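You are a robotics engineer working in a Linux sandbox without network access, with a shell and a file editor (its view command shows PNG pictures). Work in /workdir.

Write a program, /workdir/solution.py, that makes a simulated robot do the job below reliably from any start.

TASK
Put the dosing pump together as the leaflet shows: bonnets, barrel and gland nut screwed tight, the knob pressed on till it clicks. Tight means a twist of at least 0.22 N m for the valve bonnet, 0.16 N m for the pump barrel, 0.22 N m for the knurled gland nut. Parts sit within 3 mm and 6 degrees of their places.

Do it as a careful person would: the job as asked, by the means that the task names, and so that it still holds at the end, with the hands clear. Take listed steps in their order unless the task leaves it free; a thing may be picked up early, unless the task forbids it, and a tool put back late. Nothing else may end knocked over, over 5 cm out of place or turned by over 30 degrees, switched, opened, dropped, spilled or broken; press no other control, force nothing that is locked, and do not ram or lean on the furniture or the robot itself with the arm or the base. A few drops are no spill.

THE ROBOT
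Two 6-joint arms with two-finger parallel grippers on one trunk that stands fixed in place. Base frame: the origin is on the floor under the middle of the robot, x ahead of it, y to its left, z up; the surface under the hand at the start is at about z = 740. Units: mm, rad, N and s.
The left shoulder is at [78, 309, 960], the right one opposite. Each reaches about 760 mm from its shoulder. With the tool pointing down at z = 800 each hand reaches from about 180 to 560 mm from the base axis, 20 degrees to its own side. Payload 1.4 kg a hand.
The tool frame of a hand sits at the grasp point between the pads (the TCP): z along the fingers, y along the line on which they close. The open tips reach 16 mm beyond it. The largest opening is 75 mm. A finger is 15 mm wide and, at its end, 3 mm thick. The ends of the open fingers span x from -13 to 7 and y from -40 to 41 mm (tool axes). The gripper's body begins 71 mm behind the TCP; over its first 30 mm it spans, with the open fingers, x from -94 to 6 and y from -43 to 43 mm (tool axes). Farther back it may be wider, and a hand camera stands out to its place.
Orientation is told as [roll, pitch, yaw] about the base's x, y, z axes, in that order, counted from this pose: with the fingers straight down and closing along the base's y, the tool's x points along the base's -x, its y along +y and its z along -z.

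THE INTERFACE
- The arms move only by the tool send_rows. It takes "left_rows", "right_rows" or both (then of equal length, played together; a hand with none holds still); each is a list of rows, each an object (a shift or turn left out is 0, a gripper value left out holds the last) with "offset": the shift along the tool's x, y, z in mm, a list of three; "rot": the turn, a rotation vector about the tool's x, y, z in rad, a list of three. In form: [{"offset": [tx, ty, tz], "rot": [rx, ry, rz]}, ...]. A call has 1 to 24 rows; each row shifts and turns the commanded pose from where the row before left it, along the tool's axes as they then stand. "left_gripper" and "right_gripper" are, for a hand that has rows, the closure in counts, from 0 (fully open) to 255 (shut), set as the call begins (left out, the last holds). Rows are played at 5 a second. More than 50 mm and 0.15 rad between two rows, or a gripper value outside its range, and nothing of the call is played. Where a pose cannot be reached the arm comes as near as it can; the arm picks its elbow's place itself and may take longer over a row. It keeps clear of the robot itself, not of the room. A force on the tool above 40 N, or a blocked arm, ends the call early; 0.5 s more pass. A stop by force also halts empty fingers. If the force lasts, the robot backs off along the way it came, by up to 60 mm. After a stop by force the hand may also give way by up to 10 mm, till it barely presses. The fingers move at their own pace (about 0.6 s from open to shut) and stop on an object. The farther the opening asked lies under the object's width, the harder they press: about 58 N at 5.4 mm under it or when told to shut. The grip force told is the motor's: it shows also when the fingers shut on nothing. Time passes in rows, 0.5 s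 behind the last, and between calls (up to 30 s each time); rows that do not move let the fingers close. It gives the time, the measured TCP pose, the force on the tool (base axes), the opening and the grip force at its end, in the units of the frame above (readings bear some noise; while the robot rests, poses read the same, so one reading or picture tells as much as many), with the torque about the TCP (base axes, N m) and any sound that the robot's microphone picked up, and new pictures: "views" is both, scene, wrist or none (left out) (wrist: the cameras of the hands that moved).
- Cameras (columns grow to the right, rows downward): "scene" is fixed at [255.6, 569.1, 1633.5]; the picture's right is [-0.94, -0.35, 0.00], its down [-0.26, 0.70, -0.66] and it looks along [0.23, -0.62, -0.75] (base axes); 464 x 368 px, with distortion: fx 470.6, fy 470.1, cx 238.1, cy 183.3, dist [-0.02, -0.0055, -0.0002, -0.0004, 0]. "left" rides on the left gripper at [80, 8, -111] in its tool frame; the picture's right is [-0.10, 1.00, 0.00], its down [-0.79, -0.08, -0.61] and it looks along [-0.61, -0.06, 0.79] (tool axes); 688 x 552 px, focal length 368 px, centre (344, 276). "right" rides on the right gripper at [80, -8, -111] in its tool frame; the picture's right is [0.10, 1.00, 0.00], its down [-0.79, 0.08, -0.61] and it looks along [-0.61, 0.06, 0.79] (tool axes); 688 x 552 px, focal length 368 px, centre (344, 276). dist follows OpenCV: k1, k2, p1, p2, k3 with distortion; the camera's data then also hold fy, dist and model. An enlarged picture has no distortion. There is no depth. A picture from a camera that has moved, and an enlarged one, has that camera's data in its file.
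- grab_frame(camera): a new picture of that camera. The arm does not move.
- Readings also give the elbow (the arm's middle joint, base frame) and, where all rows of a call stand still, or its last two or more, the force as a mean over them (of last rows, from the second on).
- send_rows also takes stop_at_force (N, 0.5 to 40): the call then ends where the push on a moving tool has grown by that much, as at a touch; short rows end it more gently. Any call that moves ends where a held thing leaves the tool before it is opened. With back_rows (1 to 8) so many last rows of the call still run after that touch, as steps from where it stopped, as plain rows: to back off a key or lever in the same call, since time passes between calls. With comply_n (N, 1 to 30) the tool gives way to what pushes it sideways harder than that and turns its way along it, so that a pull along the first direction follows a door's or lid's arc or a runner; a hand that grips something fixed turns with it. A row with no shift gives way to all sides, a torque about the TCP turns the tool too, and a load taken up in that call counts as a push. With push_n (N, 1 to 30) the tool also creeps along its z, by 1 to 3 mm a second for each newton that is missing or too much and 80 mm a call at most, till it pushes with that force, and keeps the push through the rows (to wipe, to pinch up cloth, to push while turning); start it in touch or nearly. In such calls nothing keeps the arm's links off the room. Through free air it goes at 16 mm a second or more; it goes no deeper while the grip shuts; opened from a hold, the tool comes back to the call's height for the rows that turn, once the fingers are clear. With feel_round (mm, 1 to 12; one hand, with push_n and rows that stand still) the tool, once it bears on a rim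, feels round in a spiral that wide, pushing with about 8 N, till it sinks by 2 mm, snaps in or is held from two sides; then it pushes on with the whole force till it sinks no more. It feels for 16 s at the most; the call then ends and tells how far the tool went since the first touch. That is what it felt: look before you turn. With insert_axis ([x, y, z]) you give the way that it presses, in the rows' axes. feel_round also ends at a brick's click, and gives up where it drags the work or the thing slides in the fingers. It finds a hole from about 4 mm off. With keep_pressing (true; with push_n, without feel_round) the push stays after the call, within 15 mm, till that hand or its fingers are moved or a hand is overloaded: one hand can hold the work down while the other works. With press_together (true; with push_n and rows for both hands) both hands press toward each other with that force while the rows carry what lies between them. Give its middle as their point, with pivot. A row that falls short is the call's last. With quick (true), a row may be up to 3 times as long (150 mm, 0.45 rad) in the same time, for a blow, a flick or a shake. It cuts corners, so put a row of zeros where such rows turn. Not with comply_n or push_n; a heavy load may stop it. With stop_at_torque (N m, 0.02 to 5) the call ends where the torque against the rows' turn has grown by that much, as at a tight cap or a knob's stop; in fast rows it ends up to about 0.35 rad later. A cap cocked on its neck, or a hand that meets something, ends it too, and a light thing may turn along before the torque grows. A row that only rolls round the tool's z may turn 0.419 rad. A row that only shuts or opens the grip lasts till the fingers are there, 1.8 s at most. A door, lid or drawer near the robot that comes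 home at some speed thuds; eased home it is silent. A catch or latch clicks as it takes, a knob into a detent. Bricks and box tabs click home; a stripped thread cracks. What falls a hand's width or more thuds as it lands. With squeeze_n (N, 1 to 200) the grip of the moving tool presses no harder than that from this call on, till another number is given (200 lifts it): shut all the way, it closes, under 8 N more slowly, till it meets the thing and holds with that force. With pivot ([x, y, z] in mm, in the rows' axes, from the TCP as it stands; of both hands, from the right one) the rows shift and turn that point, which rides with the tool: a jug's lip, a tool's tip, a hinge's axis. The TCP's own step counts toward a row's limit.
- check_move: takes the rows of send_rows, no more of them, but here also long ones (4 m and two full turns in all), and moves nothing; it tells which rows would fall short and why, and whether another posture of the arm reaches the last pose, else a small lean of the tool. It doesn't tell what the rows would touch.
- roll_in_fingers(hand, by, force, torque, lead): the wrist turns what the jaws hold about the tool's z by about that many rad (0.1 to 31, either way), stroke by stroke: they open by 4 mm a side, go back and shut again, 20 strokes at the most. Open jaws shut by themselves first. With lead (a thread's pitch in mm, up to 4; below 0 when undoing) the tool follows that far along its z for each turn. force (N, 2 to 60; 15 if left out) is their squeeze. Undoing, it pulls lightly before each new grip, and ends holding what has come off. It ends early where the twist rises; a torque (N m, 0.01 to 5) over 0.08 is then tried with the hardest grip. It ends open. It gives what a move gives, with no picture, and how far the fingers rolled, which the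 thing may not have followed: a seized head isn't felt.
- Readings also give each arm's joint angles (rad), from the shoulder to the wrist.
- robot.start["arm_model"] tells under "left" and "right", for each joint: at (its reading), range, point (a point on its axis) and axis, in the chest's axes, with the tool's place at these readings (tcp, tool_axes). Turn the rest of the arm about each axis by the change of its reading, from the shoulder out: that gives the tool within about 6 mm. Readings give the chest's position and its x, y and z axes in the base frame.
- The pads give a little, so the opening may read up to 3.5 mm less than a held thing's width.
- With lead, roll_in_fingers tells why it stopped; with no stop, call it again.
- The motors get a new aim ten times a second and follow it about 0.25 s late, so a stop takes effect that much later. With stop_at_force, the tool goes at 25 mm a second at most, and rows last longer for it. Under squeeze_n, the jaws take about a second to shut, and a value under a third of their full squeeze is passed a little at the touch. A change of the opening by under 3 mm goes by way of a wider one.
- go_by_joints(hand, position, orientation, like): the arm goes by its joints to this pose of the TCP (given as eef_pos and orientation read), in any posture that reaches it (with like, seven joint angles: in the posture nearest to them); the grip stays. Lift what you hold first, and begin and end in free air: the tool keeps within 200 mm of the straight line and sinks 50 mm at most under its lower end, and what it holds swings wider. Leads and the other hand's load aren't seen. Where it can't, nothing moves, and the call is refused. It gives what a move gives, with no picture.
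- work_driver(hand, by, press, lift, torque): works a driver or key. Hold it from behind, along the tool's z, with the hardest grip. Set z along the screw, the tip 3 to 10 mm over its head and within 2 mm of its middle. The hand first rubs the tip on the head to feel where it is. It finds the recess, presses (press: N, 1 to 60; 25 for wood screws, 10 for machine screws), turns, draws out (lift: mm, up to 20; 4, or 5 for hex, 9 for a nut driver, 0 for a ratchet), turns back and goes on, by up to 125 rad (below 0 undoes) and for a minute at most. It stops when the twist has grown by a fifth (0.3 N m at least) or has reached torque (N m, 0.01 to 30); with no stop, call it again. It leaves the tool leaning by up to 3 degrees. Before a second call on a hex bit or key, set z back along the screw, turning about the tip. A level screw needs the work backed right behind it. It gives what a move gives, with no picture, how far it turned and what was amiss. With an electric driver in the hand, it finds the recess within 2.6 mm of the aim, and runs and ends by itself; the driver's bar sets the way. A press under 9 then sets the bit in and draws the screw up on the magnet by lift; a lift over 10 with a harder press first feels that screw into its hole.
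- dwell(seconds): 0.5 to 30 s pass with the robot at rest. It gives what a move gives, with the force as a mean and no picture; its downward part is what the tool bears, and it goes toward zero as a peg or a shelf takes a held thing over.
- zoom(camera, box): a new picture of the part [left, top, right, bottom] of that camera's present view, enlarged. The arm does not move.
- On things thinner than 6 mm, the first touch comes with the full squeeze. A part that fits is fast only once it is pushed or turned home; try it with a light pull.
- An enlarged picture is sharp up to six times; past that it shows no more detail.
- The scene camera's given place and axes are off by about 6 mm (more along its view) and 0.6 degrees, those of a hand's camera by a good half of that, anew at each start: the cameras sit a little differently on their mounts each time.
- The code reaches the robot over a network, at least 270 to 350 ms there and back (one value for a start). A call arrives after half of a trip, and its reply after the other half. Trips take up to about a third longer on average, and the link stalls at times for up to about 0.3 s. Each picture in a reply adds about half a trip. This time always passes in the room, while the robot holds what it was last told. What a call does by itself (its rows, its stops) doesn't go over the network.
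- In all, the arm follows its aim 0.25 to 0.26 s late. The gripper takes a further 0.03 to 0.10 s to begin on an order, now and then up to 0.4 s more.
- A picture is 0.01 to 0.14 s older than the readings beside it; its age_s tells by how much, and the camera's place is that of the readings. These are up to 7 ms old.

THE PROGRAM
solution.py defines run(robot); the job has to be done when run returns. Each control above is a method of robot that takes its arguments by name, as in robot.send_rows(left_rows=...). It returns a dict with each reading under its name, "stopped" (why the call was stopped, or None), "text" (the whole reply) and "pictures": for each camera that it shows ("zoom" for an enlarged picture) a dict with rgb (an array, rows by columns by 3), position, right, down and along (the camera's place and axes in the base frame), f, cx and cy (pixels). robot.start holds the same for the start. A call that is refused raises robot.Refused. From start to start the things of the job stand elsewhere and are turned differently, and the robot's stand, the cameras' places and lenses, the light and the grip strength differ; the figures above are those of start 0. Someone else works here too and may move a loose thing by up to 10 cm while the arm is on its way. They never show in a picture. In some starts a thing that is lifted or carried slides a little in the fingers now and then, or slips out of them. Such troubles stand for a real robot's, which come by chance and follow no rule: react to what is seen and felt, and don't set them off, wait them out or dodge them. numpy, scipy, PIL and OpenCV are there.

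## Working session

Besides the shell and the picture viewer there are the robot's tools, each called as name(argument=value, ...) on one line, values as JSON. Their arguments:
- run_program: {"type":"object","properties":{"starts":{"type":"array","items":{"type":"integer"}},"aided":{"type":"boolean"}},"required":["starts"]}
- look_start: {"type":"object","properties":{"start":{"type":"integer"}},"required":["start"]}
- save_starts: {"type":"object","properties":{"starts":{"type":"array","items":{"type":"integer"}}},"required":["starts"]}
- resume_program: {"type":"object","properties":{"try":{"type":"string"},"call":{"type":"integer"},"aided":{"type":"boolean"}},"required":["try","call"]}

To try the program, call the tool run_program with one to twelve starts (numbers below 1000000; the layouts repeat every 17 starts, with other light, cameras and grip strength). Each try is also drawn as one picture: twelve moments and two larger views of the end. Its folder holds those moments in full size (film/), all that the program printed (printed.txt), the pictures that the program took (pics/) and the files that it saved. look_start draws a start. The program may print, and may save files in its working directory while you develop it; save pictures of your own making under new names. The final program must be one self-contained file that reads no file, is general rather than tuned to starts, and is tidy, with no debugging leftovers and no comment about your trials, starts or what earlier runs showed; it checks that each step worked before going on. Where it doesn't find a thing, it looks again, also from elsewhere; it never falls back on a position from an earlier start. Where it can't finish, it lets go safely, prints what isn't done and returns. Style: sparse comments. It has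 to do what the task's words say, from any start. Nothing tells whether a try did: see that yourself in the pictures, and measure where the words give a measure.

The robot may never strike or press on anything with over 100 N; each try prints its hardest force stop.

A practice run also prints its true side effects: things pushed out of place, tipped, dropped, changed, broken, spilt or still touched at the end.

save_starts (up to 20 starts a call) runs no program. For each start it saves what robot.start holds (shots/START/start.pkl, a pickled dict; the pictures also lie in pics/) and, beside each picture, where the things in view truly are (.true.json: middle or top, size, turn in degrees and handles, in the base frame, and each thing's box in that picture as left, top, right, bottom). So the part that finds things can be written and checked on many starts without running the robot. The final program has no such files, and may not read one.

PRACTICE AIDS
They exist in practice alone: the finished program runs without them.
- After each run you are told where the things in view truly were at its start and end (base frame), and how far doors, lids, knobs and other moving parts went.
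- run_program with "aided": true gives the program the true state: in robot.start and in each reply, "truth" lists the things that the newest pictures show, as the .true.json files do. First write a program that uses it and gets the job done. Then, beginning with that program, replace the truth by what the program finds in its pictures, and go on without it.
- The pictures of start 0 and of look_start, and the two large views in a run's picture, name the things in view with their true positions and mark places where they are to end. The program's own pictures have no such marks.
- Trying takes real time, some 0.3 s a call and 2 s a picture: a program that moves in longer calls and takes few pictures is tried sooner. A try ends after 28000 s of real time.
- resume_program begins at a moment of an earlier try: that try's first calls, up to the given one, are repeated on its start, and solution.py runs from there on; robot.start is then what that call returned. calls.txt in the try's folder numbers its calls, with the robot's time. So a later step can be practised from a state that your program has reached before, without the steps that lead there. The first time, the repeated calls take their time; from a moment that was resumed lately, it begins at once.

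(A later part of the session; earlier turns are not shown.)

```bash
cd /workdir && cat src/scene.py
```

```text
COUNT = {"nut": 1, "barrel": 1, "bush": 1, "ring": 1, "knob": 1, "piston": 1, "boss": 1, "bonnet": 2, "seat": 2,
         "poppet": 2, "port": 2, "spring": 2}
DECK, SPACING = 779.75, 78.0


def quality(view, sight):
    edges, paint, halo = view.scores(sight.shape, sight.middle[None], sight.axis, 200)[0]
    return sight.score + .3 * edges + .3 * paint - (0 if sight.shape.paint == "grey" else .3 * halo)


class Scene(World):
    def __init__(self):
        super().__init__()
        self.things, self.boxes, self.screws = [], [], []
        self.mat = self.leaflet = self.tray = None

    def of(self, kind):
        return [thing for thing in self.things if thing.kind == kind]

    def loose(self, kind):
        return [thing for thing in self.of(kind) if thing.loose]

    def forget(self, thing):
        self.things.remove(thing)

    def unhidden(self, look, thing, lower=0):
        """A test of which points about the thing's middle, in the camera's axes, have nothing before them."""
        C, middle = look.camera, thing.middle
        start = max(1, -lower)
        way, tests = unit(C[:3, 3] - middle), []
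        for solid in self.things + self.boxes:
            along = (solid.middle - middle) @ way
            if solid is not thing and norm(solid.middle - middle - max(along, 0) * way) < solid.size + thing.size:
                reach = solid.size + thing.size
                tests.append((solid, np.arange(max(start, along - reach), along + reach, 1 + solid.size / 40)[:, None]))

        def clear(P):
            P = (P @ C[:3, :3].T + middle)[..., None, :]
            rays = unit(C[:3, 3] - P)
            return np.all([solid.distance(P + steps * rays).min(-1, initial=1) > .2 for solid, steps in tests], 0)
        return clear

    def locate(self, look, thing, slack):
        """Look for a thing round the place where the picture should show it."""
        C, shape = look.camera, thing.shape
        middle, axis, clear = apply(inv(C), thing.middle), thing.axis @ C[:3, :3], self.unhidden(look, thing)
        if middle[2] < 40 or not look.view.shows(look.view.pixel(middle + shape.radius * ROSE)).any():
            return None
        if thing.kind == "spring":
            if look.view.f / middle[2] < 2:
                return None
            return fit_coil(look.view, middle, axis, slack, lambda P: clear(P - middle))
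        if slack > 2:
            coarse = look.view.reduced(middle[2], 1)
            grid = np.linspace(-slack, slack, int(min(slack, 25)) * 2 + 1)
            places = middle + np.stack(np.meshgrid(grid, grid, 0), -1).reshape(-1, 3)
            middle = places[merit(shape, coarse.scores(shape, places, axis, 90)).argmax()]
        view = look.view.reduced(middle[2], 2)
        sight = view.refine(shape, middle, axis, 2, clear=clear)
        if shape.paint == "grey" or view.painted(sight, clear) > .2:
            return look.view.reduced(middle[2], 5).refine(shape, sight.middle, axis, .4, clear=clear)

    def discover(self, look, view, shape, floor, axes, count, trust):
        """Sights of parts that rest on a floor with one of these axes; `trust` is how much size and tilt may be off."""
        C, guesses = look.camera, []
        up, view = C[2, :3], view.reduced(C[2, 3] - floor - shape.height / 2, 1.2)

        def region(P):
            P = apply(C, P)
            borne = np.any([box.distance(P * [1, 1, 0] + (floor - 25) * UP) < 8 for box in self.boxes], 0)
            return self.in_workspace(P) & (floor == floor_of(shape.kind) or borne)

        for axis in axes:
            drop, axis = C[2, 3] - floor - shape.rest(np.arccos(axis[2])), axis @ C[:3, :3]
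            guesses += [(value, middle, axis, drop) for value, middle in candidates(view, shape, up, drop, axis, count, region)]
        for _, middle, axis, drop in sorted(guesses, key=lambda guess: -guess[0])[:count + len(axes) // 3]:
            sight = view.refine(shape, middle, axis, 3, tilt=trust / 2 if len(axes) == 1 else .15, depth=trust / 2)
            off = np.hypot(-sight.middle @ up / drop - 1, norm(sight.axis - axis) / 2 * (len(axes) == 1)) / trust
            yield sight._replace(score=quality(view, sight) - .04 * off ** 2)

    def recognise(self, look, thing):
        """The best fit of a part near its place, among all the ways in which it can stand, lie or lean."""
        C, shape, guesses = look.camera, thing.shape, []
        middle, clear = apply(inv(C), thing.middle), self.unhidden(look, thing)
        coarse, fine = (look.view.reduced(middle[2], density) for density in (1.2, 3))
        grid = np.linspace(-17, 17, 28)
        places = middle + np.stack(np.meshgrid(grid, grid, 0), -1).reshape(-1, 3)
        for axis in np.array([UP] + shape.fallen(.8)) @ C[:3, :3]:
            values = merit(shape, coarse.scores(shape, places, axis, 60))
            guesses.append((-values.max(), places[values.argmax()], axis))
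        guesses[1:] = sorted(guesses[1:], key=lambda guess: guess[0])

        def value(sight):
            return quality(coarse, sight) + .06 * (C[2, :3] @ sight.axis > .97)

        sights = sorted([coarse.refine(shape, at, axis, 3, .15) for _, at, axis in guesses[:12]], key=value)[-4:]
        best = max([fine.polish(sight, lambda P: clear(P + sight.middle - middle)) for sight in sights], key=value)
        return value(best), best

    def settle(self, look, sight):
        """Add a part in whatever pose it has, resting on what is under it."""
        C, shape = look.camera, sight.shape
        middle, axis = apply(C, sight.middle), C[:3, :3] @ sight.axis
        if shape.kind in ("spring", "ring") and axis[2] < 0:
            axis = -axis
        axis = UP if axis[2] > .97 else axis
        places = middle + np.arange(-25, 25, .5)[:, None] * unit(middle - C[:3, 3])
        points = places[:, None] + part_points(shape, np.zeros(3), axis)
        gaps = np.min([points[..., 2] - TABLE] + [solid.distance(points) for solid in self.boxes + self.things], 0).min(1)
        middle = places[(np.abs(gaps) + .15 * norm(places - middle, axis=1)).argmin()]
        floors = [z for z in (TABLE, TABLE + 3, TABLE + 8, TABLE + 18, DECK) if abs(z + shape.height / 2 - middle[2]) < 1.5]
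        thing = self.thing(shape, middle, axis, floors[0] if axis is UP and floors else None, 1.5)
        self.things.append(thing)
        self.see(look, thing, sight)
        self.solve()
        return thing

    def in_workspace(self, P, margin=40):
        inside = (P[..., 0] > 155) & (P[..., 0] < 900) & (np.abs(P[..., 1]) < 900)
        if self.mat is not None and P.size:
            inside &= sample(self.mat, Plan.cell(P)) < margin
        if self.leaflet is None:
            return inside
        x, y, _ = np.moveaxis(apply(inv(self.leaflet), P), -1, 0)
        return inside & ((x < -10) | (np.abs(y) > 215))

    def match(self, look, sights):
        """The largest set of pairs of a known thing and a sight that one error of the camera explains."""
        pairs = [(thing, sight) for sight in sights for thing in self.of(sight.shape.kind)]
        if not pairs:
            return []
        r, J, A = self.residuals(look, pairs)
        S = J @ self.covariance @ J.T + A @ A.T + 2 * block_diag(*[sight.covariance for _, sight in pairs])

        def cost(chosen):
            i = (6 * np.array(chosen)[:, None] + np.arange(6)).ravel()
            return r[i] @ np.linalg.solve(S[np.ix_(i, i)], r[i])

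        best, most = [], 0
        for first in range(len(pairs)):
            chosen = [first]
            while True:
                free = [k for k, (thing, sight) in enumerate(pairs)
                        if all(thing is not pairs[j][0] and sight is not pairs[j][1] for j in chosen)]
                least, k = min([(cost(chosen + [k]), k) for k in free], default=(np.inf, 0))
                if least > cost(chosen) + 25:
                    break
                chosen.append(k)
            value = 30 * len(chosen) - cost(chosen) + .3 * cost([first])
            if value > most:
                best, most = chosen, value
        return [pairs[k] for k in best]

    def sights_in(self, look, trust):
        found = [sight for kind in COUNT if kind != "spring"
                 for sight in self.discover(look, look.view, SHAPES[kind], floor_of(kind), [UP], COUNT[kind] + 2, trust)]
        sights = []
        for sight in sorted(found, key=lambda s: -s.score - .15 * (s.shape.kind == "piston")):
            if sight.score > .82 and all(norm(np.cross(unit(sight.middle), s.middle)) > .8 * s.shape.radius for s in sights):
                sights.append(sight)
        return sights

    def take_in(self, look, sights):
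        """Match what a wide picture shows with the things known so far; the rest is new."""
        pairs = self.match(look, sights)
        for sight in sights:
            if all(sight is not other for _, other in pairs):
                self.things.append(self.thing(sight.shape, apply(look.camera, sight.middle), UP, floor_of(sight.shape.kind)))
                pairs.append((self.things[-1], sight))
        for thing, sight in pairs:
            self.see(look, thing, sight)
            thing.evidence += sight.score - .8
        self.solve()

    def make_sense(self, looks):
        """Find the things twice: the first round also corrects the cameras' places, the second relies on them."""
        for trust in (.08, .03):
            todo = [(look, self.sights_in(look, trust)) for look in looks]
            for look in looks:
                look.sights = []
            self.things, self.looks = [], []
            self.solve(1)
            while todo:
                k = np.argmax([100 * len(self.match(look, sights)) + len(sights) for look, sights in todo])
                self.take_in(*todo.pop(k))
            self.find_furniture(looks)
        self.choose()
        for look in looks:
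            look.sights = [(thing, sight) for thing, sight in look.sights if thing in self.things]
        self.looks = [look for look in looks if look.sights]
        for look in looks:
            self.track(look)
        self.find_furniture(looks)

    def choose(self):
        """Keep the best of each kind, and the three ports that lie in a row."""
        found, self.things = self.things, []
        bosses, ports = ([thing for thing in found if thing.kind == kind] for kind in ("boss", "port"))
        rows = [(b.middle[:2], p.middle[:2]) for b in bosses for p in ports]
        rows += [((p.middle[:2] + q.middle[:2]) / 2, p.middle[:2]) for p in ports for q in ports]
        rows = [(b, p, 2 * b - p) for b, p in rows if abs(norm(p - b) - SPACING) < 5]
        if rows:
            row = max(rows, key=lambda row: sum(t.evidence for t in bosses + ports for p in row if norm(t.middle[:2] - p) < 7))
            for kind, p in zip(("boss", "port", "port"), row):
                self.things.append(self.thing(SHAPES[kind], np.r_[p, DECK + SHAPES[kind].height / 2], UP, DECK, 3))
        for thing in sorted(found, key=lambda t: -t.evidence):
            apart = all(norm((thing.middle - t.middle)[:2]) > .8 * (thing.shape.radius + t.shape.radius) for t in self.things)
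            if thing.floor == TABLE and apart and len(self.of(thing.kind)) < COUNT[thing.kind] and self.in_workspace(thing.middle):
                self.things.append(thing)

    def track(self, look):
        """Correct the places of the camera and of the known things by a picture."""
        for thing in sorted(self.things, key=lambda t: -t.size):
            slack = np.clip(3 * self.doubt(look, thing), 5 if thing.loose and thing.kind != "spring" else 1.5, 25)
            sight = None if look.shows(thing) else self.locate(look, thing, slack)
            if sight is None:
                continue
            off = norm(np.cross(unit(sight.middle), apply(inv(look.camera), thing.middle)))
            spare = sight.score - LEAST.get(thing.kind, .5) + .04 - .2 * ramp(off, 1, 7)
            log("      track", thing.kind, sight.score, round(self.mismatch(look, thing, sight)), sight.middle - apply(inv(look.camera), thing.middle))
            if spare > .1 and thing.loose and not look.sights and self.mismatch(look, thing, sight) > 30 and look.spread is Rig.WOBBLE:
                look.spread = 3 * Rig.WOBBLE
            if spare > 0 and self.mismatch(look, thing, sight) < 60:
                self.see(look, thing, sight)
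                if thing.axis is not UP:
                    thing.axis = look.camera[:3, :3] @ sight.axis
        self.solve()

    def in_plain_view(self, look, thing):
        P = apply(inv(look.camera), part_points(thing.shape, thing.middle, thing.axis))
        middle = apply(inv(look.camera), thing.middle)
        return 60 < middle[2] < 400 and np.mean(look.view.shows(look.view.pixel(P)) & self.unhidden(look, thing)(P - middle)) > .9

    def strays(self, look, shape, anyhow):
        """Places where a part may be though none is known, the best first: upright on the table, or anyhow on anything."""
        C, found = look.camera, []
        view = View(look.view.rgb, look.view.f, look.view.centre, look.view.free, look.view.table)
        for thing, sight in look.sights:
            view.hide(thing.shape, sight.middle, sight.axis)
        for floor in (DECK + 22, DECK, TABLE + 20, TABLE) if anyhow else (TABLE,):
            for box in self.boxes if floor == TABLE and shape.paint in ("grey", "black") else ():
                view.cover(apply(inv(C) @ box.T, np.r_[CORNERS + UP, CORNERS * 1. - UP * (box.middle[2] > TABLE)] * box.half))
            doubt = (floor > TABLE) * (.15 if shape.paint in ("grey", "black") else .03)
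            for axes in [[UP]] + [shape.fallen()] * anyhow:
                found += [(doubt - s.score, apply(C, s.middle)) for s in self.discover(look, view, shape, floor, axes, 3, .04)]
        known, places = [(t.middle, t.shape.radius) for t in self.things if t.loose or t.shape is shape], []
        for cost, place in sorted(found, key=lambda option: option[0]):
            ray = unit(place - C[:3, 3])
            if cost < -.72 and all(norm(np.cross(ray, middle - place)) > .8 * radius for middle, radius in known):
                known.append((place, shape.size))
                places.append(place)
        return places

    def find_furniture(self, looks):
        """The leaflet, the pump's body and the tray beside it, as obstacles."""
        plan, along = Plan(looks), np.linspace(-195, 195, 27)
        self.leaflet = plan.fit([("white", [(x, y) for x in (4, 14) for y in along]),
                                 ("table", [(x, y) for x in (-4, -14) for y in along]),
                                 ("table", [(0, y) for y in (-240, -220, 220, 240)] * 2)])
        self.mat, self.boxes, self.screws = plan.mat(), [], []
        if self.leaflet is not None:
            self.boxes.append(Box(self.leaflet @ pose(rot(rad([0, 27, 0])), [103, 0, 115]), [40, 210, 152]))
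        if self.pump is not None:
            tops = CORNERS * [88, 50, 0]
            trays = [self.pump @ pose(np.eye(3), corner * [270, 19.5, 0]) for corner in CORNERS]
            self.tray = max(trays, key=lambda T: plan.read("black", apply(T, np.r_[tops, .9 * tops, 1.1 * tops])).mean())
            self.boxes += [Box(self.tray, [107, 65, 3]), Box(self.tray, [88, 50, 18]), Box(self.pump, [130, 46, 8]),
                           Box(self.pump, [104, 30, DECK - TABLE])]
            self.screws = np.r_[apply(self.tray, CORNERS * [98, 57, 0] + 6 * UP), apply(self.pump, CORNERS * [123, 38, 0] + 11 * UP)]

    @property
    def pump(self):
        if len(self.of("port")) == 2 and len(self.of("boss")) == 1:
            a, b = (port.middle for port in self.of("port"))
            return pose(rot(np.arctan2(*(a - b)[1::-1]) * UP), np.r_[(a + b)[:2] / 2, TABLE])

    def glints(self, looks):
        """Places where a spring may be, the likeliest first."""
        places, values = [], []
        for look in looks:
            C, view = look.camera, look.view
            up, drop = C[2, :3], C[2, 3] - TABLE - 12
            for value, middle in candidates(view, SHAPES["spring"], up, drop, up, 14, lambda P: self.in_workspace(apply(C, P))):
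                p = apply(C, middle)
                ray = p + np.arange(-10, 150, 3.)[:, None] * unit(C[:3, 3] - p)
                if all(thing.distance(ray).min() > 3 for thing in self.things) and all(norm(ray - s, axis=1).min() > 7 for s in self.screws):
                    places.append(p)
                    values.append(value * (1 if self.in_workspace(p, 3) and p[0] < 750 else .4))
        places, values = np.reshape(places, (-1, 3)), np.array(values)
        near = norm(places[:, None] - places, axis=-1) < 12
        support = (near @ values ** 2) ** .5
        return [places[near[i]].mean(0) for i in peaks(places, support, 14, 12, 0)]


class Plan:
    """The table from above, in colour classes, as the pictures show it."""
    CORNER, CELL = np.array([60., -960]), 1.5

    def __init__(self, looks):
        cells = np.stack(np.meshgrid(np.arange(680), np.arange(1280), indexing="ij"), -1)
        P = np.float32(np.concatenate([self.CORNER + cells * self.CELL, np.full((680, 1280, 1), TABLE + 1.5)], -1))
        sums, count = dict.fromkeys(("white", "black", "table"), 0), 1e-3
        for look in looks:
            T = np.float32(inv(look.camera))
            Q = P @ T[:3, :3].T + T[:3, 3]
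            uv = look.view.pixel(Q)
            weight = look.view.shows(uv) * (Q[..., 2] > 0) * (300 / norm(Q, axis=-1)) ** 4
            count = count + weight
            for name in sums:
                sums[name] = sums[name] + weight * cv2.remap(look.view.maps[name], np.float32(uv), None, cv2.INTER_LINEAR)
        self.maps = {name: np.float32((total + 3e-4) / count) for name, total in sums.items()}

    @classmethod
    def cell(cls, P):
        return ((P[..., :2] - cls.CORNER) / cls.CELL)[..., ::-1]

    def read(self, name, P):
        return sample(self.maps[name], self.cell(P))

    def mat(self):
        """How far each place is outside the mat that the parts stand on."""
        points = cv2.findNonZero(cv2.erode(np.uint8(self.maps["table"] > .7), np.ones((21, 21))))
        if points is not None:
            off = cv2.fillConvexPoly(np.ones_like(self.maps["table"], np.uint8), cv2.convexHull(points), 0)
            return (cv2.distanceTransform(off, cv2.DIST_L2, 3) - cv2.distanceTransform(1 - off, cv2.DIST_L2, 3)) * self.CELL

    def fit(self, pattern):
        """The pose on the table at which each group of points shows its colour class, if there is one."""
        best, spans, counts = np.array([650., 0, 0]), np.array([300, 600, 1.3]), (41, 61, 27)
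        for blur in (5, 2, 1, .5):
            grid = best + np.stack(np.meshgrid(*[np.linspace(-s, s, n) for s, n in zip(spans, counts)]), -1).reshape(-1, 3)
            at, turned, score = np.complex64(grid[:, 0] + 1j * grid[:, 1]), np.complex64(np.exp(1j * grid[:, 2])), 0
            for name, points in pattern:
                image = cv2.GaussianBlur(self.maps[name], (0, 0), blur)
                for x, y in points:
                    p = (at + turned * complex(x, y) - complex(*self.CORNER)) / self.CELL
                    score = score + sample(image, np.stack([p.imag, p.real], -1))
            best, spans, counts = grid[score.argmax()], 3 * spans / np.subtract(counts, 1), (13, 13, 13)
        if score.max() > .6 * sum(len(points) for _, points in pattern):
            return pose(rot(best[2] * UP), np.r_[best[:2], TABLE])


def level(v):
    return np.r_[v[:2], 0]


def floor_of(kind):
    return DECK if kind in ("port", "boss") else TABLE


ROSE = np.array([[0, 0, 0], [1, 0, 0], [0, 1, 0], [-1, 0, 0], [0, -1, 0]])
CORNERS = np.array([[1, 1, 0], [1, -1, 0], [-1, -1, 0], [-1, 1, 0]])
LEAST = {"spring": .36, "bonnet": .43, "boss": .47, "rod": .45}
```

```bash
cd /workdir && sed -n 236,455p src/job.py
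```

```text
    def __init__(self, robot):
        super().__init__(robot)
        self.used = []

    def round_about(self, thing):
        """The solids other than a part itself and what it sits on."""
        return self.solids(*[t for t in self.scene.things if t is thing or not t.loose and norm(level(t.middle - thing.middle)) < 10])

    def holds(self, thing, solids):
        """All ways in which an arm can take a part; those that were tried in vain cost more."""
        shape, (tips, width) = thing.shape, GRIP[thing.kind]
        axes = [thing.axis] + [-thing.axis] * (thing.kind in ("spring", "ring"))
        ways = [(bearing(axis * side), side * np.arccos(axis[2])) for axis in axes for side in (1, -1)]
        if abs(thing.axis[2]) > .97:
            ways = [(None, np.pi * (thing.axis[2] < 0))]
        for arm, (heading, tilt) in product(self.arms, ways):
            outward = bearing(thing.middle[:2] - arm.chain.base)
            turns = TURNS if heading is None else np.array([(heading - outward + np.pi) % (2 * np.pi) - np.pi])
            for lean, far in product(LEANS, (False, True)):
                if far and lean < rad(45):
                    continue
                load = held(shape, lean, tips, tilt)
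                load = at_the_tips(load, lean) if far else load
                cost, best = best_heading(arm, load, thing.middle, headroom(shape, tilt), [width + 14], solids, tilt, turns)
                cost += sum(arm is old.arm and shape is old.load.shape and load.axis @ old.load.axis > .99 for old in self.used[:-1])
                if np.isfinite(cost):
                    yield Hold(cost + 2 * far + .3 * (arm in self.parked) + .5 * abs(lean - rad(15)), arm, load, best, tilt)

    def best_hold(self, holds, middle, rise, solids, care=1, tilt=0, turns=TURNS):
        """The hold that also suits setting the part down at a place, with the cost of both."""
        best = np.inf, None
        for hold in sorted(holds, key=lambda hold: hold.cost):
            lean = (slant(hold.load) - tilt + np.pi) % (2 * np.pi) - np.pi
            cost = hold.cost + care * ramp(abs(lean), rad(28), rad(48)) ** 2
            if cost < best[0] and -.8 < lean < 1.4:
                width = GRIP[hold.load.shape.kind][1] + 9
                cost += best_heading(hold.arm, hold.load, middle, rise, [width], solids, tilt, turns)[0]
                best = cheapest([best, (cost, hold)])
        return best

    def free_spots(self, shape, solids):
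        """Places on the mat with room round them, those in front of the pump first."""
        room = np.min([solid.distance(SPOTS + 5 * UP) for solid in solids], 0) - shape.radius
        value = np.minimum(room, 55) - .1 * norm(SPOTS - [310, self.scene.pump[1, 3] / 2, TABLE], axis=1)
        fit = (room > 22) & self.scene.in_workspace(SPOTS, -20)
        return SPOTS[peaks(SPOTS, np.where(fit, value, -np.inf), 70, 6, -np.inf)]

    def settings(self, holds, solids, upright):
        """Ways to set a part down on the table: the cost, the hold, the place of its middle, its tilt and headings."""
        shape = holds[0].load.shape
        ways = [(4 * (shape.kind == "poppet"), 0, TURNS)]
        if not upright:
            ways += [(2, TIPPING[shape.kind], TURNS)] if shape.kind in TIPPING else []
            ways += [(0, side * LYING.get(shape.kind, np.pi / 2), TURNS[[k]]) for k in (23, 17, 29, 10, 36, 2, 44) for side in (1, -1)]
        for spot, (extra, tilt, turns) in product(self.free_spots(shape, solids), ways):
            middle = spot + shape.rest(tilt) * UP
            cost, hold = self.best_hold(holds, middle, HOVER, solids, 1, tilt, turns)
            if np.isfinite(cost):
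                yield cost + extra, hold, middle, tilt, turns

    def take(self, thing, hold):
        _, arm, load, heading, tilt = hold
        width = GRIP[thing.kind][1]
        self.used.append(hold)
        log("take", thing.kind, thing.middle, hold.cost, arm.hand, np.degrees([slant(load), heading, tilt]))
        above = shifted(carrying(load, thing.middle, heading, tilt), headroom(thing.shape, tilt) * UP)
        look = self.hover(arm, above, thing, opening=width + 14, squeeze_n=200)
        if thing not in self.scene.things:
            raise Trouble(f"the {thing.kind} was moved")
        if not look.shows(thing) and self.scene.in_plain_view(look, thing):
            self.scene.forget(thing)
            raise Lost(thing.kind, thing.middle, "isn't where it was")
        if abs(thing.axis[2]) < .97:
            heading = bearing(thing.axis * np.sign(thing.axis[:2] @ [np.cos(heading), np.sin(heading)]))
        T = carrying(load, thing.middle, heading, tilt)
        if headroom(thing.shape, tilt) > 45:
            arm.carry_on([shifted(T, 14 * UP)], 4, still=2)
        for attempt, trim in enumerate(arm.approaches(shifted(T, 18 * UP))):
            arm.carry_on([T], 3, trim, still=3)
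            off = norm(arm.pose[:3, 3] - T[:3, 3])
            log("  down", arm.pose[:3, 3] - T[:3, 3])
            if off < 3 + .6 * attempt or off > 9:
                break
        if off > 5.5:
            raise Trouble(f"the fingers don't get round the {thing.kind}")
        arm.send(still=5, opening=0)
        log("  shut", arm.width, arm.reply[arm.hand + "_finger_force"])
        T, under = arm.pose, [t for t in self.solids(thing) if t not in self.round_about(thing)]
        self.scene.forget(thing)
        if abs(arm.width - width + 1) > 4:
            raise Lost(thing.kind, thing.middle, "didn't come between the fingers")
        axis = thing.axis @ T[:3, :3]
        arm.load = Load(thing.shape, apply(inv(T), thing.middle) * [1, 0, 1], unit(axis * [1, 0, 1]) * np.sign(axis @ load.axis))
        rise = max([25] + [t.top + HOVER - thing.bottom[2] for t in under])
        with suppress(Stopped):
            arm.follow(arm.line(shifted(T, rise * UP)), 8, 4)
        if arm.pose[2, 3] < T[2, 3] + rise / 3:
            arm.release(width + 14)
            raise Lost(thing.kind, thing.middle, "doesn't lift")

    def lower(self, arm, goal, rise, solids, within, tries, tilt=0, turns=TURNS):
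        """Bring the load down; `goal` gives the place of its middle for each height left. Returns how far off it ends."""
        shape, middle, axis = arm.load
        cost, heading = best_heading(arm, arm.load, goal(0), rise, [round(arm.width) + 9], solids, tilt, turns)
        if np.isinf(cost):
            raise Misheld(f"the {shape.kind} is held so that it can't get to its place")

        def at(height):
            T = carrying(arm.load, goal(height), heading, tilt)
            return arm.tipped(T, arm.tilt * max(0, 1 + (height - rise) / min(rise, RUN_UP)))

        def aside():
            return norm(level(apply(arm.pose, arm.foot) - apply(at(rise), arm.foot)))

        self.hover(arm, carrying(arm.load, goal(rise), heading, tilt))
        log("  hover", apply(arm.pose, arm.foot) - apply(at(rise), arm.foot), np.degrees([heading, slant(arm.load)]))
        if norm(arm.load.axis - axis) > .12 or norm(arm.load.middle - middle) > 7:
            raise Trouble(f"the {shape.kind} has slid in the fingers")
        for attempt, trim in enumerate(arm.approaches(at(rise + 12), aside() > 2.5 * within)):
            arm.carry_on([at(rise - 4), at(rise - 10)], 1.7, trim, still=3)
            log("  gate", apply(arm.pose, arm.foot) - apply(at(rise - 10), arm.foot), np.degrees(arm.trim - trim))
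            if aside() < within * (1 + attempt / 5):
                break
        else:
            raise Misheld(f"the {shape.kind} doesn't come over its place")
        heights = [rise - RUN_UP] * int(rise > RUN_UP)
        if rise > RUN_UP + 24:
            for height, speed in ((max(rise - HOVER - 14, 25), 2), (23, 3)):
                arm.carry_on([at(h) for h in heights + [height]], speed, still=2)
                heights, behind = [], apply(arm.pose, arm.foot) - apply(at(height), arm.foot)
                log("  halfway", behind)
                if norm(behind) > 10.5:
                    raise Trouble(f"the {shape.kind} catches on its way in")
            heights = [17]
        trim, aim = arm.trim, np.zeros(3)
        for _ in range(tries):
            arm.carry_on([shifted(at(height), aim) for height in heights + [-1.5]], 2, trim, still=3)
            left = apply(arm.pose, arm.load.middle) - goal(0)
            log("  reading", left)
            if not 4 < left[2] < 18:
                break
            heights, aim = [left[2] + 8, left[2] + 3], aim - .6 * level(left)
        return left

    def let_go(self, arm, tilt=0):
        """Open the fingers, rise and take a picture."""
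        shape = arm.load.shape
        arm.release(GRIP[shape.kind][1] + 9)
        arm.follow(arm.line(shifted(arm.pose, headroom(shape, tilt) * UP)), 8, 4, still=4, views="wrist")

    def set_down(self, arm, middle, tilt, turns):
        shape = arm.load.shape
        middle = middle + level(self.lower(arm, lambda height: middle + height * UP, HOVER, self.solids(), 4, 1, tilt, turns))
        if abs(tilt) < .6:
            thing = self.scene.thing(shape, np.r_[middle[:2], TABLE + shape.height / 2], UP, TABLE, 1.5 + 8 * tilt)
        else:
            thing = self.scene.thing(shape, middle, arm.pose[:3, :3] @ arm.load.axis, None, 2)
        self.scene.things.append(thing)
        self.let_go(arm, tilt)
        look = self.inspect(arm, thing)
        log("  set down", shape.kind, look.shows(thing), thing.middle - middle, truth(arm, shape.kind, middle))

    def drag(self, thing):
        """Draw a part that is too far off to grip nearer, with a fingertip on it; a hand rolled on its side reaches further."""
        options, top = [], np.r_[thing.middle[:2], thing.top]
        for arm, lean, roll, swerve in product(self.arms, rad(np.arange(44, 72, 2)), rad([-100, -80, 80, 100]), (0, .4, -.4)):
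            heading = bearing(top[:2] - arm.chain.base)
            R, tips = attitude(heading, lean) @ rot(roll * UP), hand_points(0)[:12]
            tip = tips[(tips @ R[2]).argmin()]
            T, pull = pose(R, top + [2, 0, 0] @ rot(-heading * UP) - R @ tip), [-DRAG, 0, 0] @ rot(-(heading + swerve) * UP)
            cost = effort(arm, shifted(T, np.outer([0, .5, 1], pull) - 4 * UP), 25, [0], self.solids(thing)).max()
            room = min(solid.distance(thing.middle + np.outer([.5, 1], pull)).min() for solid in self.solids(thing))
            options.append((cost + 2 * lean + abs(swerve) + 9 * ramp(room - thing.shape.radius, 20, 0), arm, T, pull))
        cost, arm, T, pull = cheapest(options)
        log("drag", thing.kind, cost, arm.hand, T[:3, 2], T[:3, 0], pull)
        if np.isfinite(cost):
            self.hover(arm, shifted(T, 25 * UP), thing, opening=0, squeeze_n=10)
            T = shifted(T, level(thing.middle - top))
            arm.carry_on([shifted(T, 6 * UP)], 3, still=2)
            log("  above", arm.pose[:3, 3] - T[:3, 3], truth(arm, thing.kind))
            arm.carry_on([T, shifted(T, -10 * UP), shifted(T, pull - 10 * UP)], 3, still=2)
            log("  dragged", arm.pose[:3, 3] - T[:3, 3] - pull, arm.reply[arm.hand + "_ft_force"], truth(arm, thing.kind))
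            arm.follow(arm.line(shifted(arm.pose, 30 * UP)), 8, 4)

    def put_away(self, arm):
        """Set the load down wherever that is easiest."""
        for upright in (True, False):
            way = cheapest(self.settings([Hold(0, arm, arm.load, 0, 0)], self.solids(), upright))
            if np.isfinite(way[0]):
                return self.set_down(arm, *way[2:])
        raise Trouble(f"there is no place to set the {arm.load.shape.kind} down")


# Height of each part's bottom in the finished pump, and the part whose axis it is centred on.
PLACES = {"seat": (787.5, "port"), "poppet": (791, "seat"), "spring": (814, "poppet"), "bonnet": (783.3, "seat"),
          "ring": (794, "boss"), "barrel": (783.3, "ring"), "piston": (801.5, "barrel"), "bush": (856.3, "barrel"),
          "nut": (850.3, "barrel"), "knob": (896, "piston")}
# How far a part still goes down as it is screwed or pressed.
TRAVEL = {"bonnet": 8, "barrel": 8, "nut": 8, "knob": 5}
# Screwed parts: where the fingertips end, the width there, the twist asked for.
THREADS = {"bonnet": (8, 42, .22), "barrel": (42, 40, .16), "nut": (8, 50, .22)}
# The heights above their rest between which these parts go over from the barrel's axis to the rod's.
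OVER_THE_ROD = {"bush": (24, 44), "nut": (13, 25)}
PITCH, SNUG, ROD = 4, rad(670), 898.5


class Assembly(Handling):
    """The leaflet's steps; a step is a kind of part and the port or boss that it belongs on."""

    def __init__(self, robot):
        super().__init__(robot)
        self.fitted, self.turned, self.done = {}, Counter(), set()
        self.reachable, self.missing, self.unsure = [], [], False

    def sites(self, kind):
        return self.scene.of("port" if COUNT[kind] == 2 else "boss")

    def to_do(self):
        return [(kind, site) for kind in PLACES for site in self.sites(kind) if (kind, site) not in self.done]
```

```bash
cd /workdir && cat src/world.py src/shapes.py src/dev.py
```

```text
class Rig:
    """An arm's true geometry: the chain of its readings, and the errors that the hand camera reveals."""
    # Joint offsets, sag under the hand's weight, gear play, shift of the shoulder, tilt of the camera.
    MEAN = np.r_[np.zeros(6), rad([0, 1, 2.5, 6.5, 9, 0]), rad([-.15, -.1, 0, 0, -.05, -.05]), np.zeros(3), rad([0, -.3, 0])]
    SPREAD = np.r_[rad([1.5, 1.5, 1.5, 2.5, 2.5, 2.5]), rad([.01, 1.5, 1.5, 2.5, 4, .01]), rad([.12] * 6), [8, 8, 6], rad([.3] * 3)]
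    WOBBLE, STRAINED = np.r_[[.4] * 3, rad([.12] * 3)], np.r_[[1.5] * 3, rad([.4] * 3)]

    def __init__(self, world, start, hand):
        self.world, self.slot = world, world.add(self.MEAN, self.SPREAD)
        self.chain = Chain(start["arm_model"][hand], np.array(start["chest position"]))
        self.told_mount = inv(read_pose(start, hand)) @ camera_pose(start["pictures"][hand])
        self.finger_mount = self.told_mount
        self.last = None

    @property
    def errors(self):
        return self.world.x[self.slot]

    @property
    def mount(self):
        tilt = pose(rot(self.errors[21:]), [0, 0, 0])
        return tilt @ self.finger_mount

    def levers(self, q, place=(-44, 0, -110)):
        """The joints' torques (N m) for each newton that hangs on a place of the hand, by default its own middle."""
        T, points, axes = self.chain.fk(q, True)
        return (np.cross(apply(T, place)[..., None, :] - points, -UP) * axes).sum(-1) / 1000

    def bend(self, q, sense):
        """What the joints' true angles exceed their readings by."""
        return self.errors[:6] + self.errors[6:12] * self.levers(q) + self.errors[12:18] * sense

    def touch_up(self, q):
        """The leftover error seen in the newest picture, which holds only near its posture."""
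        if self.last is None:
            return np.zeros(6)
        return np.multiply.outer(np.exp(-((q - self.last.q) ** 2).sum(-1) / .4 ** 2), self.last.wobble)

    def tool(self, q, sense=0):
        return twisted(shifted(self.chain.fk(q + self.bend(q, sense)), self.errors[18:21]), self.touch_up(q))

    def joints(self, T, sense=0):
        """The readings at which the tool truly has this pose, and the stretch of the elbow."""
        T = shifted(T, -self.errors[18:21])
        q = self.chain.ik(T)[0] - self.errors[:6]
        true, stretch = self.chain.ik(twisted(T, -self.touch_up(q)))
        return true - self.bend(true - self.bend(q, 0), sense), stretch

    def linear(self, q, sense):
        """The tool's pose, and its shift and turn for each error term."""
        T, points, axes = self.chain.fk(q + self.bend(q, sense), True)
        turn = np.c_[np.cross(axes, T[:3, 3] - points), axes]
        twists = np.vstack([turn, turn * self.levers(q)[:, None], turn * sense[:, None], np.eye(6)[:3],
                            np.c_[np.zeros((3, 3)), T[:3, :3].T]])
        return shifted(T, self.errors[18:21]), twists


class Thing:
    def __init__(self, world, shape, middle, axis, floor, spread):
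        """`floor` is the height of what it stands on, if that is known."""
        self.world, self.shape, self.kind, self.axis, self.floor = world, shape, shape.kind, axis, floor
        self.rest = None if floor is None else floor + shape.height / 2
        self.slot = world.add(middle, np.full(3, spread))
        self.size, self.evidence, self.loose = shape.size, 0, shape.kind not in ("port", "boss", "rod")

    @property
    def middle(self):
        return self.world.x[self.slot]

    @property
    def bottom(self):
        return self.middle - self.axis * self.shape.height / 2

    @property
    def top(self):
        return self.middle[2] + self.shape.height / 2

    def distance(self, P):
        d = P - self.bottom
        z = d @ self.axis
        return self.shape.distance(np.sqrt(np.maximum((d * d).sum(-1) - z * z, 0)), z)


class Box:
    def __init__(self, T, half):
        self.T, self.half, self.middle, self.size = T, np.array(half, float), T[:3, 3], norm(half)

    def distance(self, P):
        d = np.abs((P - self.middle) @ self.T[:3, :3]) - self.half
        return norm(np.maximum(d, 0), axis=-1) + np.minimum(d.max(-1), 0)


class Look:
    def __init__(self, rig, q, sense, view):
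        self.rig, self.q, self.sense, self.view = rig, q, sense, view
        self.sights, self.shows_load, self.wobble, self.spread = [], False, np.zeros(6), Rig.WOBBLE

    @property
    def camera(self):
        return twisted(self.rig.linear(self.q, self.sense)[0], self.wobble) @ self.rig.mount

    def shows(self, thing):
        return any(thing is seen for seen, _ in self.sights)

    def tilt(self, thing):
        return np.arccos(min(1, abs(self.camera[2, :3] @ dict(self.sights)[thing].axis)))


class World:
    """Least squares over the arms' errors and the places of the things, from all pictures so far."""
    OPEN = 16

    def __init__(self):
        self.x, self.H, self.b = np.zeros(0), np.zeros((0, 0)), np.zeros(0)
        self.covariance, self.looks, self.standing = np.zeros((0, 0)), [], []

    def add(self, mean, spread):
        n, weight = len(self.x), 1 / np.square(spread)
        self.x, self.b = np.r_[self.x, mean], np.r_[self.b, weight * mean]
        self.H, self.covariance = block_diag(self.H, np.diag(weight)), block_diag(self.covariance, np.diag(1 / weight))
        return slice(n, len(self.x))

    def thing(self, shape, middle, axis=UP, floor=None, spread=100):
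        thing = Thing(self, shape, middle, axis, floor, spread)
        if floor is not None:
            self.standing.append(thing)
        return thing

    def residuals(self, look, sights):
        T, twists = look.rig.linear(look.q, look.sense)
        C = T @ look.rig.mount
        R, misses, motions = C[:3, :3].T, [], []
        J = np.zeros((6 * len(sights), len(self.x)))
        for k, (thing, sight) in enumerate(sights):
            misses += [sight.middle - R @ (thing.middle - C[:3, 3]), (sight.axis - R @ thing.axis) * (thing.axis[2] == 1)]
            motions.append(np.block([[-R, R @ skew(thing.middle - T[:3, 3])], [0 * R, R @ skew(thing.axis) * (thing.axis[2] == 1)]]))
            J[6 * k:6 * k + 3, thing.slot] = R
        A = np.vstack(motions)
        J[:, look.rig.slot] = A @ twists.T
        return np.concatenate(misses), J, A * look.spread

    def mismatch(self, look, thing, sight):
        r, J, A = self.residuals(look, [(thing, sight)])
        return r @ np.linalg.solve(J @ self.covariance @ J.T + A @ A.T + sight.covariance, r)

    def doubt(self, look, thing):
        """How far the thing may be from where this picture should show it, across the line of sight."""
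        _, J, A = self.residuals(look, [(thing, Sight(None, thing.middle, thing.axis, None, 0))])
        across = skew(unit(apply(inv(look.camera), thing.middle)))
        return np.sqrt(np.linalg.eigvalsh(across @ (J @ self.covariance @ J.T + A @ A.T)[:3, :3] @ across.T)[-1])

    def normal(self, look, trust):
        r, J, A = self.residuals(look, look.sights)
        scale = np.ones(len(look.sights))
        for _ in range(1 if trust else 3):
            W = np.linalg.inv(block_diag(*[s.covariance * k for (_, s), k in zip(look.sights, scale)]) + A @ A.T)
            wobble = A.T @ W @ r
            left = (r - A @ wobble).reshape(-1, 6)
            scale = [1 + e @ np.linalg.solve(s.covariance, e) / 10 for e, (_, s) in zip(left, look.sights)]
        look.wobble = wobble * look.spread
        H = J.T @ W @ J
        return H, J.T @ W @ r + H @ self.x

    def see(self, look, thing, sight):
        look.sights.append((thing, sight))
        if look not in self.looks:
            self.looks.append(look)

    def solve(self, rounds=3):
        while len(self.looks) > self.OPEN:
            H, b = self.normal(self.looks.pop(0), False)
            self.H, self.b = self.H + H, self.b + b
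        for k in range(rounds):
            H, b = self.H.copy(), self.b.copy()
            for thing in self.standing:
                z = thing.slot.stop - 1
                weight = 1 / (.3 ** 2 + (self.x[z] - thing.rest) ** 2 * (k > 0) / 3)
                H[z, z] += weight
                b[z] += weight * thing.rest
            for look in self.looks:
                more = self.normal(look, k == 0)
                H, b = H + more[0], b + more[1]
            self.covariance = np.linalg.inv(H)
            self.x = self.covariance @ b
        for look in self.looks:
            self.normal(look, False)
            if look.spread is not Rig.STRAINED:
                look.rig.last = look


# Outlines of the round parts: radius, height, strength of the rim there, strength of the wall that follows.
PROFILES = {
    "seat": [(4.5, 0, .5, 0), (5.7, 0, .4, 0), (7.2, 2.8, .3, 1), (7, 8, 0, 0), (14.05, 8, 1, 1), (14.1, 16.45, 1, 0),
             (13.5, 17, 0, 0), (6.1, 17, 1, 0), (4.5, 15, .7, 0)],
    "poppet": [(0, 0, 0, 0), (2.5, 0, .5, 0), (3.75, 1.6, .5, 1), (3.95, 14, 0, 0), (9.3, 13.9, 1, 1), (9.45, 22.95, 1, 0),
               (3.9, 23, .3, 1), (3.95, 28, .3, 1), (2.6, 30, .5, 0), (0, 30, 0, 0)],
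    "spring": [(5.3, 0, 0, 0), (6.9, 0, 0, 0), (6.9, 16, 0, 0), (5.3, 16, 0, 0)],
    "ring": [(13.8, .65, .5, 0), (15, 0, 0, 0), (19.4, .1, 1, 1), (19.5, 7.15, 1, 0), (19, 7.8, 0, 0), (14.75, 7.8, .3, 0),
             (13.5, 6.3, 1, 0)],
    "bush": [(6.4, 1.9, .5, 0), (8.3, 0, .3, 0), (14, 0, 0, 0), (15.8, 1.6, .5, 1), (15.9, 6.9, 0, 0), (18.95, 6.9, 1, 1), (19, 14.95, 1, 0),
             (6.4, 14.95, 1, 0)],
    "knob": [(0, 12, 0, 0), (6, 12, 0, 0), (6, 0, 1, 0), (12.8, .7, 1, 1), (12.8, 19, .7, 1), (10.95, 22, 1, 0), (0, 22, 0, 0)],
    "nut": [(20.6, 0, .5, 0), (25.05, .3, .3, .3), (25.3, 23.35, .5, 0), (24.1, 25, 1, 0), (8.65, 25, 1, 0),
            (9.1, 22.2, .4, 0), (20, 22, 0, 0)],
    "barrel": [(16.5, 0, 0, 0), (25.45, .1, .3, .3), (25.3, 21, .4, 0), (20, 24.6, 1, .5), (20, 65.7, .7, 0),
               (19, 68, 0, 0), (20, 69.8, .5, 0), (19, 72, 0, 0), (20, 73.8, .5, 0), (19, 76, 0, 0), (20, 77.8, .7, 0),
               (18.6, 79.9, 0, 0), (17.8, 79.9, 1, 0), (16.6, 77.5, 1, 0)],
    "bonnet": [(17, 0, .3, 0), (21.1, 0, .4, .3), (20.7, 23.3, .3, 0), (14.5, 26.3, 1, .5), (14.55, 49.4, 1, 0),
               (13.05, 51.55, .7, 0), (6.05, 51.55, .3, .3), (6.75, 60, 0, .3), (6.95, 64.6, .3, 1), (6, 69.1, 1, 0),
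               (3.8, 69.1, 1, 0), (4, 40, 0, 0)],
    "piston": [(0, 0, 0, 0), (15, 0, 0, 0), (15.95, 2, 1, 1), (15.8, 8.3, 1, 1), (15.8, 10.6, 1, 1), (15.85, 19.2, 1, 0),
               (15.5, 20, 0, 0), (5.8, 20, 0, .7), (5.85, 103, .5, 0), (4.4, 105, .5, 0), (0, 105, 0, 0)],
    "rod": [(0, 0, 0, 0), (5.85, 0, 0, .7), (5.85, 14, 1, 0), (4.4, 16, 1, 0), (0, 16, 0, 0)],
    "port": [(7.6, 0, 0, 0), (14.5, 0, 0, 0), (16.1, 2, .3, 0), (14.5, 4, 0, 0), (16.1, 6, .4, 0), (14.5, 8, 0, 0),
             (16.1, 10, .4, 0), (14.5, 12, 0, 0), (16, 14, .7, 0), (14.55, 16, 1, 0), (9, 16, 1, 0), (7.45, 14.25, 1, 0)],
    "boss": [(5, 0, 0, 0), (20.1, .45, .3, 0), (18.5, 2.5, 0, 0), (20.05, 4.55, .4, 0), (18.5, 6.5, 0, 0),
             (20, 8.55, .4, 0), (18.5, 10.5, 0, 0), (20, 12.55, .7, 0), (18.6, 14.1, .5, 0), (13, 14, .5, .5), (13, 17.9, 1, 0),
             (11.4, 20.05, 1, 0), (4.85, 20, 1, 0)],
}
PAINT = {"seat": "white", "bush": "white", "piston": "white", "poppet": "red", "ring": "yellow", "knob": "black",
         "spring": "sparkle"}


class Shape:
    """A part that is round about its z axis, and what it shows to an eye in its x-z plane."""
    GRID = 0.1

    def __init__(self, kind):
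        self.kind, self.paint = kind, PAINT.get(kind, "grey")
        self.profile = np.array(PROFILES[kind], float)
        self.radius, self.height = self.profile[:, :2].max(0)
        self.size = np.hypot(self.radius, self.height / 2)
        solid = np.zeros((int(self.height / self.GRID) + 4, int(self.radius / self.GRID) + 4), np.uint8)
        corners = np.round((self.profile[:, :2] / self.GRID + [0, 1]) * 16).astype(np.int32)
        self.solid = cv2.erode(cv2.fillPoly(solid, [corners], 1, shift=4), np.ones((3, 5))) > 0
        self.aspects, self.hull = {}, cv2.convexHull(np.float32(np.r_[self.profile[:, :2], [[0, 0], [0, self.height]]]))[:, 0]
        padded = np.uint8(np.pad(solid, ((200, 200), (0, 200))) == 0)
        self.gaps = (cv2.distanceTransform(padded, cv2.DIST_L2, 5) - cv2.distanceTransform(1 - padded, cv2.DIST_L2, 5)) * self.GRID

    def rest(self, tilt):
        """The height of the middle over a level face that the part touches with this tilt."""
        return (self.hull[:, 0] * abs(np.sin(tilt)) - (self.hull[:, 1] - self.height / 2) * np.cos(tilt)).max()

    def fallen(self, *leaning):
        """The axes with which the part can lie other than upright, or lean with one of these tilts."""
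        sides = np.roll(self.hull, -1, 0) - self.hull
        tilts = np.r_[np.arctan2(sides[:, 1], sides[:, 0])[norm(sides, axis=1) > 6], leaning]
        headings = np.linspace(0, 2 * np.pi, int(max(18, .8 * self.size)), endpoint=False)
        axes = [rot(heading * UP) @ [np.sin(tilt), 0, np.cos(tilt)] for tilt in tilts if .5 < tilt < 2.6 for heading in headings]
        return axes + [-UP] * (self.kind in ("seat", "bush", "knob", "nut", "barrel"))

    def distance(self, r, z):
        cell = np.stack([z / self.GRID + 201, r / self.GRID])
        last = np.reshape(self.gaps.shape, (2,) + (1,) * r.ndim) - 1
        near = np.clip(cell, 0, last)
        return self.gaps[tuple((near + .5).astype(int))] + np.hypot(*(cell - near)) * self.GRID

    def inside(self, P):
        r = np.minimum(np.hypot(P[..., 0], P[..., 1]) / self.GRID + .5, self.solid.shape[1] - 1)
        z = np.clip(P[..., 2] / self.GRID + 1.5, 0, self.solid.shape[0] - 1)
        return self.solid[z.astype(int), r.astype(int)]

    def edges(self, eye):
        rows = []
        for (r, z, rim, wall), (r1, z1, _, _) in zip(self.profile, np.roll(self.profile, -1, 0)):
            if rim:
                a = np.linspace(0, 2 * np.pi, int(max(12, 5 * r)), endpoint=False)
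                c, s, one = np.cos(a), np.sin(a), np.ones(len(a))
                rows.append(np.c_[r * c, r * s, z * one, -s, c, 0 * one, rim * one])
            c = (r + (r1 - r) / (z1 - z) * (eye[2] - z)) / eye[0] if wall else 1
            if abs(c) < 1:
                n = int(max(2, abs(z1 - z) / 1.25))
                t = (np.arange(n)[:, None] + .5) / n
                for s in np.sqrt(1 - c * c) * np.array([1, -1]):
                    a, b = np.array([r * c, r * s, z]), np.array([r1 * c, r1 * s, z1])
                    rows.append(np.c_[a + t * (b - a), np.tile(np.r_[unit(b - a), wall], (n, 1))])
        E = np.vstack(rows)
        steps = np.r_[np.geomspace(.3, 5, 12), np.arange(6, 100.)]
        return E[~self.inside(E[:, None, :3] + steps[:, None] * unit(eye - E[:, :3])[:, None]).any(1)]

    def aspect(self, step):
        """Edges (place, direction, strength), points on the face and points just beside it, from 3 * step degrees."""
        if step not in self.aspects:
            a = np.radians(np.clip(3 * step, .5, 179.5))
            toward, middle = np.array([np.sin(a), 0, np.cos(a)]), np.array([0, 0, self.height / 2])
            eye = middle + 220 * toward
            cell = np.sqrt(self.radius * self.size) / 6
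            u = np.arange(-self.size * 1.3 - 6, self.size * 1.3 + 6, cell)
            plane = middle + u[:, None, None] * np.cross([0, 1, 0], toward) + u[None, :, None] * [0, 1, 0]
            rays = plane[:, :, None] + unit(plane - eye)[:, :, None] * np.arange(-self.size * 1.2, self.size * 1.2, .7)[:, None]
            hit = self.inside(rays)
            first = np.take_along_axis(rays, hit.argmax(2)[..., None, None], 2)[:, :, 0]
            hit = hit.any(2)
            gap = cv2.distanceTransform(np.uint8(~hit), cv2.DIST_L2, 3) * cell
            face = first[hit]
            if self.kind == "piston":
                face = face[face[:, 2] < 21]
            if self.paint == "grey" and abs(toward[2]) > .35:
                ends = ~self.inside(face + [0, 0, 2 * np.sign(toward[2])])
                face = face[ends] if ends.sum() > 5 else face
            self.aspects[step] = self.edges(eye), face, plane[(gap > 2.5) & (gap < 2.5 + 1.5 * cell)]
        return self.aspects[step]


class Coil(Shape):
    def edges(self, eye):
        a = np.linspace(0, 2 * np.pi, 30, endpoint=False)
        c, s, one = np.cos(a), np.sin(a), np.ones(len(a))
        E = np.vstack([np.c_[6.1 * c, 6.1 * s, z * one, -s, c, 0 * one, one] for z in np.linspace(.8, 15.2, 7)])
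        return E[(E[:, 0] > -1.5) | (np.abs(E[:, 2] - (15.2 if eye[2] > 8 else .8)) < .1)]


SHAPES = {kind: (Coil if kind == "spring" else Shape)(kind) for kind in PROFILES}
import pickle, time, traceback, os
np.set_printoptions(precision=2, suppress=True, linewidth=200)
DUMPS, ROBOT = [], []


def log(*a):
    with open("log.txt", "a") as f:
        print(len(ROBOT[0].log) - 1, *["%.2f" % x if isinstance(x, (float, np.floating)) else x for x in a], file=f)


class Logged:
    def __init__(self, robot):
        self.robot, self.start, self.Refused, self.log = robot, robot.start, robot.Refused, []
        self.keep("start", {}, robot.start)
        ROBOT.append(self)

    def keep(self, name, kw, r):
        e = {k: v for k, v in r.items() if k != "pictures"}
        e["pictures"] = {c: dict({k: v for k, v in p.items() if k != "rgb"}, jpg=cv2.imencode(".jpg", p["rgb"][..., ::-1], [1, 97, cv2.IMWRITE_JPEG_SAMPLING_FACTOR, cv2.IMWRITE_JPEG_SAMPLING_FACTOR_444])[1]) for c, p in (r.get("pictures") or {}).items()}
        self.log.append((name, kw, e))

    def count(self):
        return len(self.log) - 1

    def save(self):
        pickle.dump(DUMPS, open("dumps.pkl", "wb"))
        pickle.dump(self.log, open("log.pkl", "wb"))

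    def __getattr__(self, name):
        def call(**kw):
            r = getattr(self.robot, name)(**kw)
            self.keep(name, kw, r)
            return r
        return call


def _observe(self, arm, look, *a, _plain=Cell.observe, **kw):
    i = len(ROBOT[0].log) - 1
    _plain(self, arm, look, *a, **kw)
    seen = [t for t, _ in look.sights]
    DUMPS.append(dict(i=i, hand=arm.hand, C=look.camera, M=arm.rig.mount, width=arm.width, table=look.view.table,
                      load=arm.load and (arm.load.shape.kind, *arm.load[1:]), boxes=[(b.T, b.half) for b in self.scene.boxes], errors=arm.rig.errors.copy(),
                      things=[(t.kind, t.middle.copy(), t.axis, t in seen) for t in self.scene.things], wobble=look.wobble))
Cell.observe = _observe


import io, zlib, base64


def _named():
    g = globals()
    named = {k: v for k, v in g.items() if isinstance(v, type) and v.__module__ == __name__}
    named.update({"shape:" + k: v for k, v in SHAPES.items()}, UP=UP, WOBBLE=Rig.WOBBLE, STRAINED=Rig.STRAINED, robot=ROBOT[0])
    return named


def checkpoint(cell):
    ids = {id(v): k for k, v in _named().items()}
    class P(pickle.Pickler):
        def persistent_id(self, o):
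            return "view" if isinstance(o, View) else ids.get(id(o))
    for arm in cell.arms:
        arm.reply = {k: v for k, v in arm.reply.items() if k != "pictures"}
    f = io.BytesIO()
    P(f).dump((cell, ROBOT[0].count(), {k: v for k, v in ROBOT[0].start.items() if k != "pictures"},
               {c: dict(p, rgb=p["rgb"] * 0) for c, p in ROBOT[0].start["pictures"].items()}))
    open("state_%d.pkl" % ROBOT[0].count(), "wb").write(zlib.compress(f.getvalue()))
    log("CHECKPOINT")


def restore(data):
    named = _named()
    class U(pickle.Unpickler):
        def persistent_load(self, k):
            return named.get(k)
    cell, n, start, pictures = U(io.BytesIO(zlib.decompress(data))).load()
    ROBOT[0].start = dict(start, pictures=pictures)
    ROBOT[0].log = [("skip", {}, {"pictures": {}})] * n + ROBOT[0].log[:1]
    return cell


def truth(arm, name, near=None):
    found = [t for t in arm.reply.get("truth") or [] if name in t["name"]]
    if near is not None and found:
        found = [min(found, key=lambda t: norm(np.array(t["centre"][:2]) - near[:2]))]
    return [(t["centre"], t["yaw"], t["tilt"]) for t in found]
```

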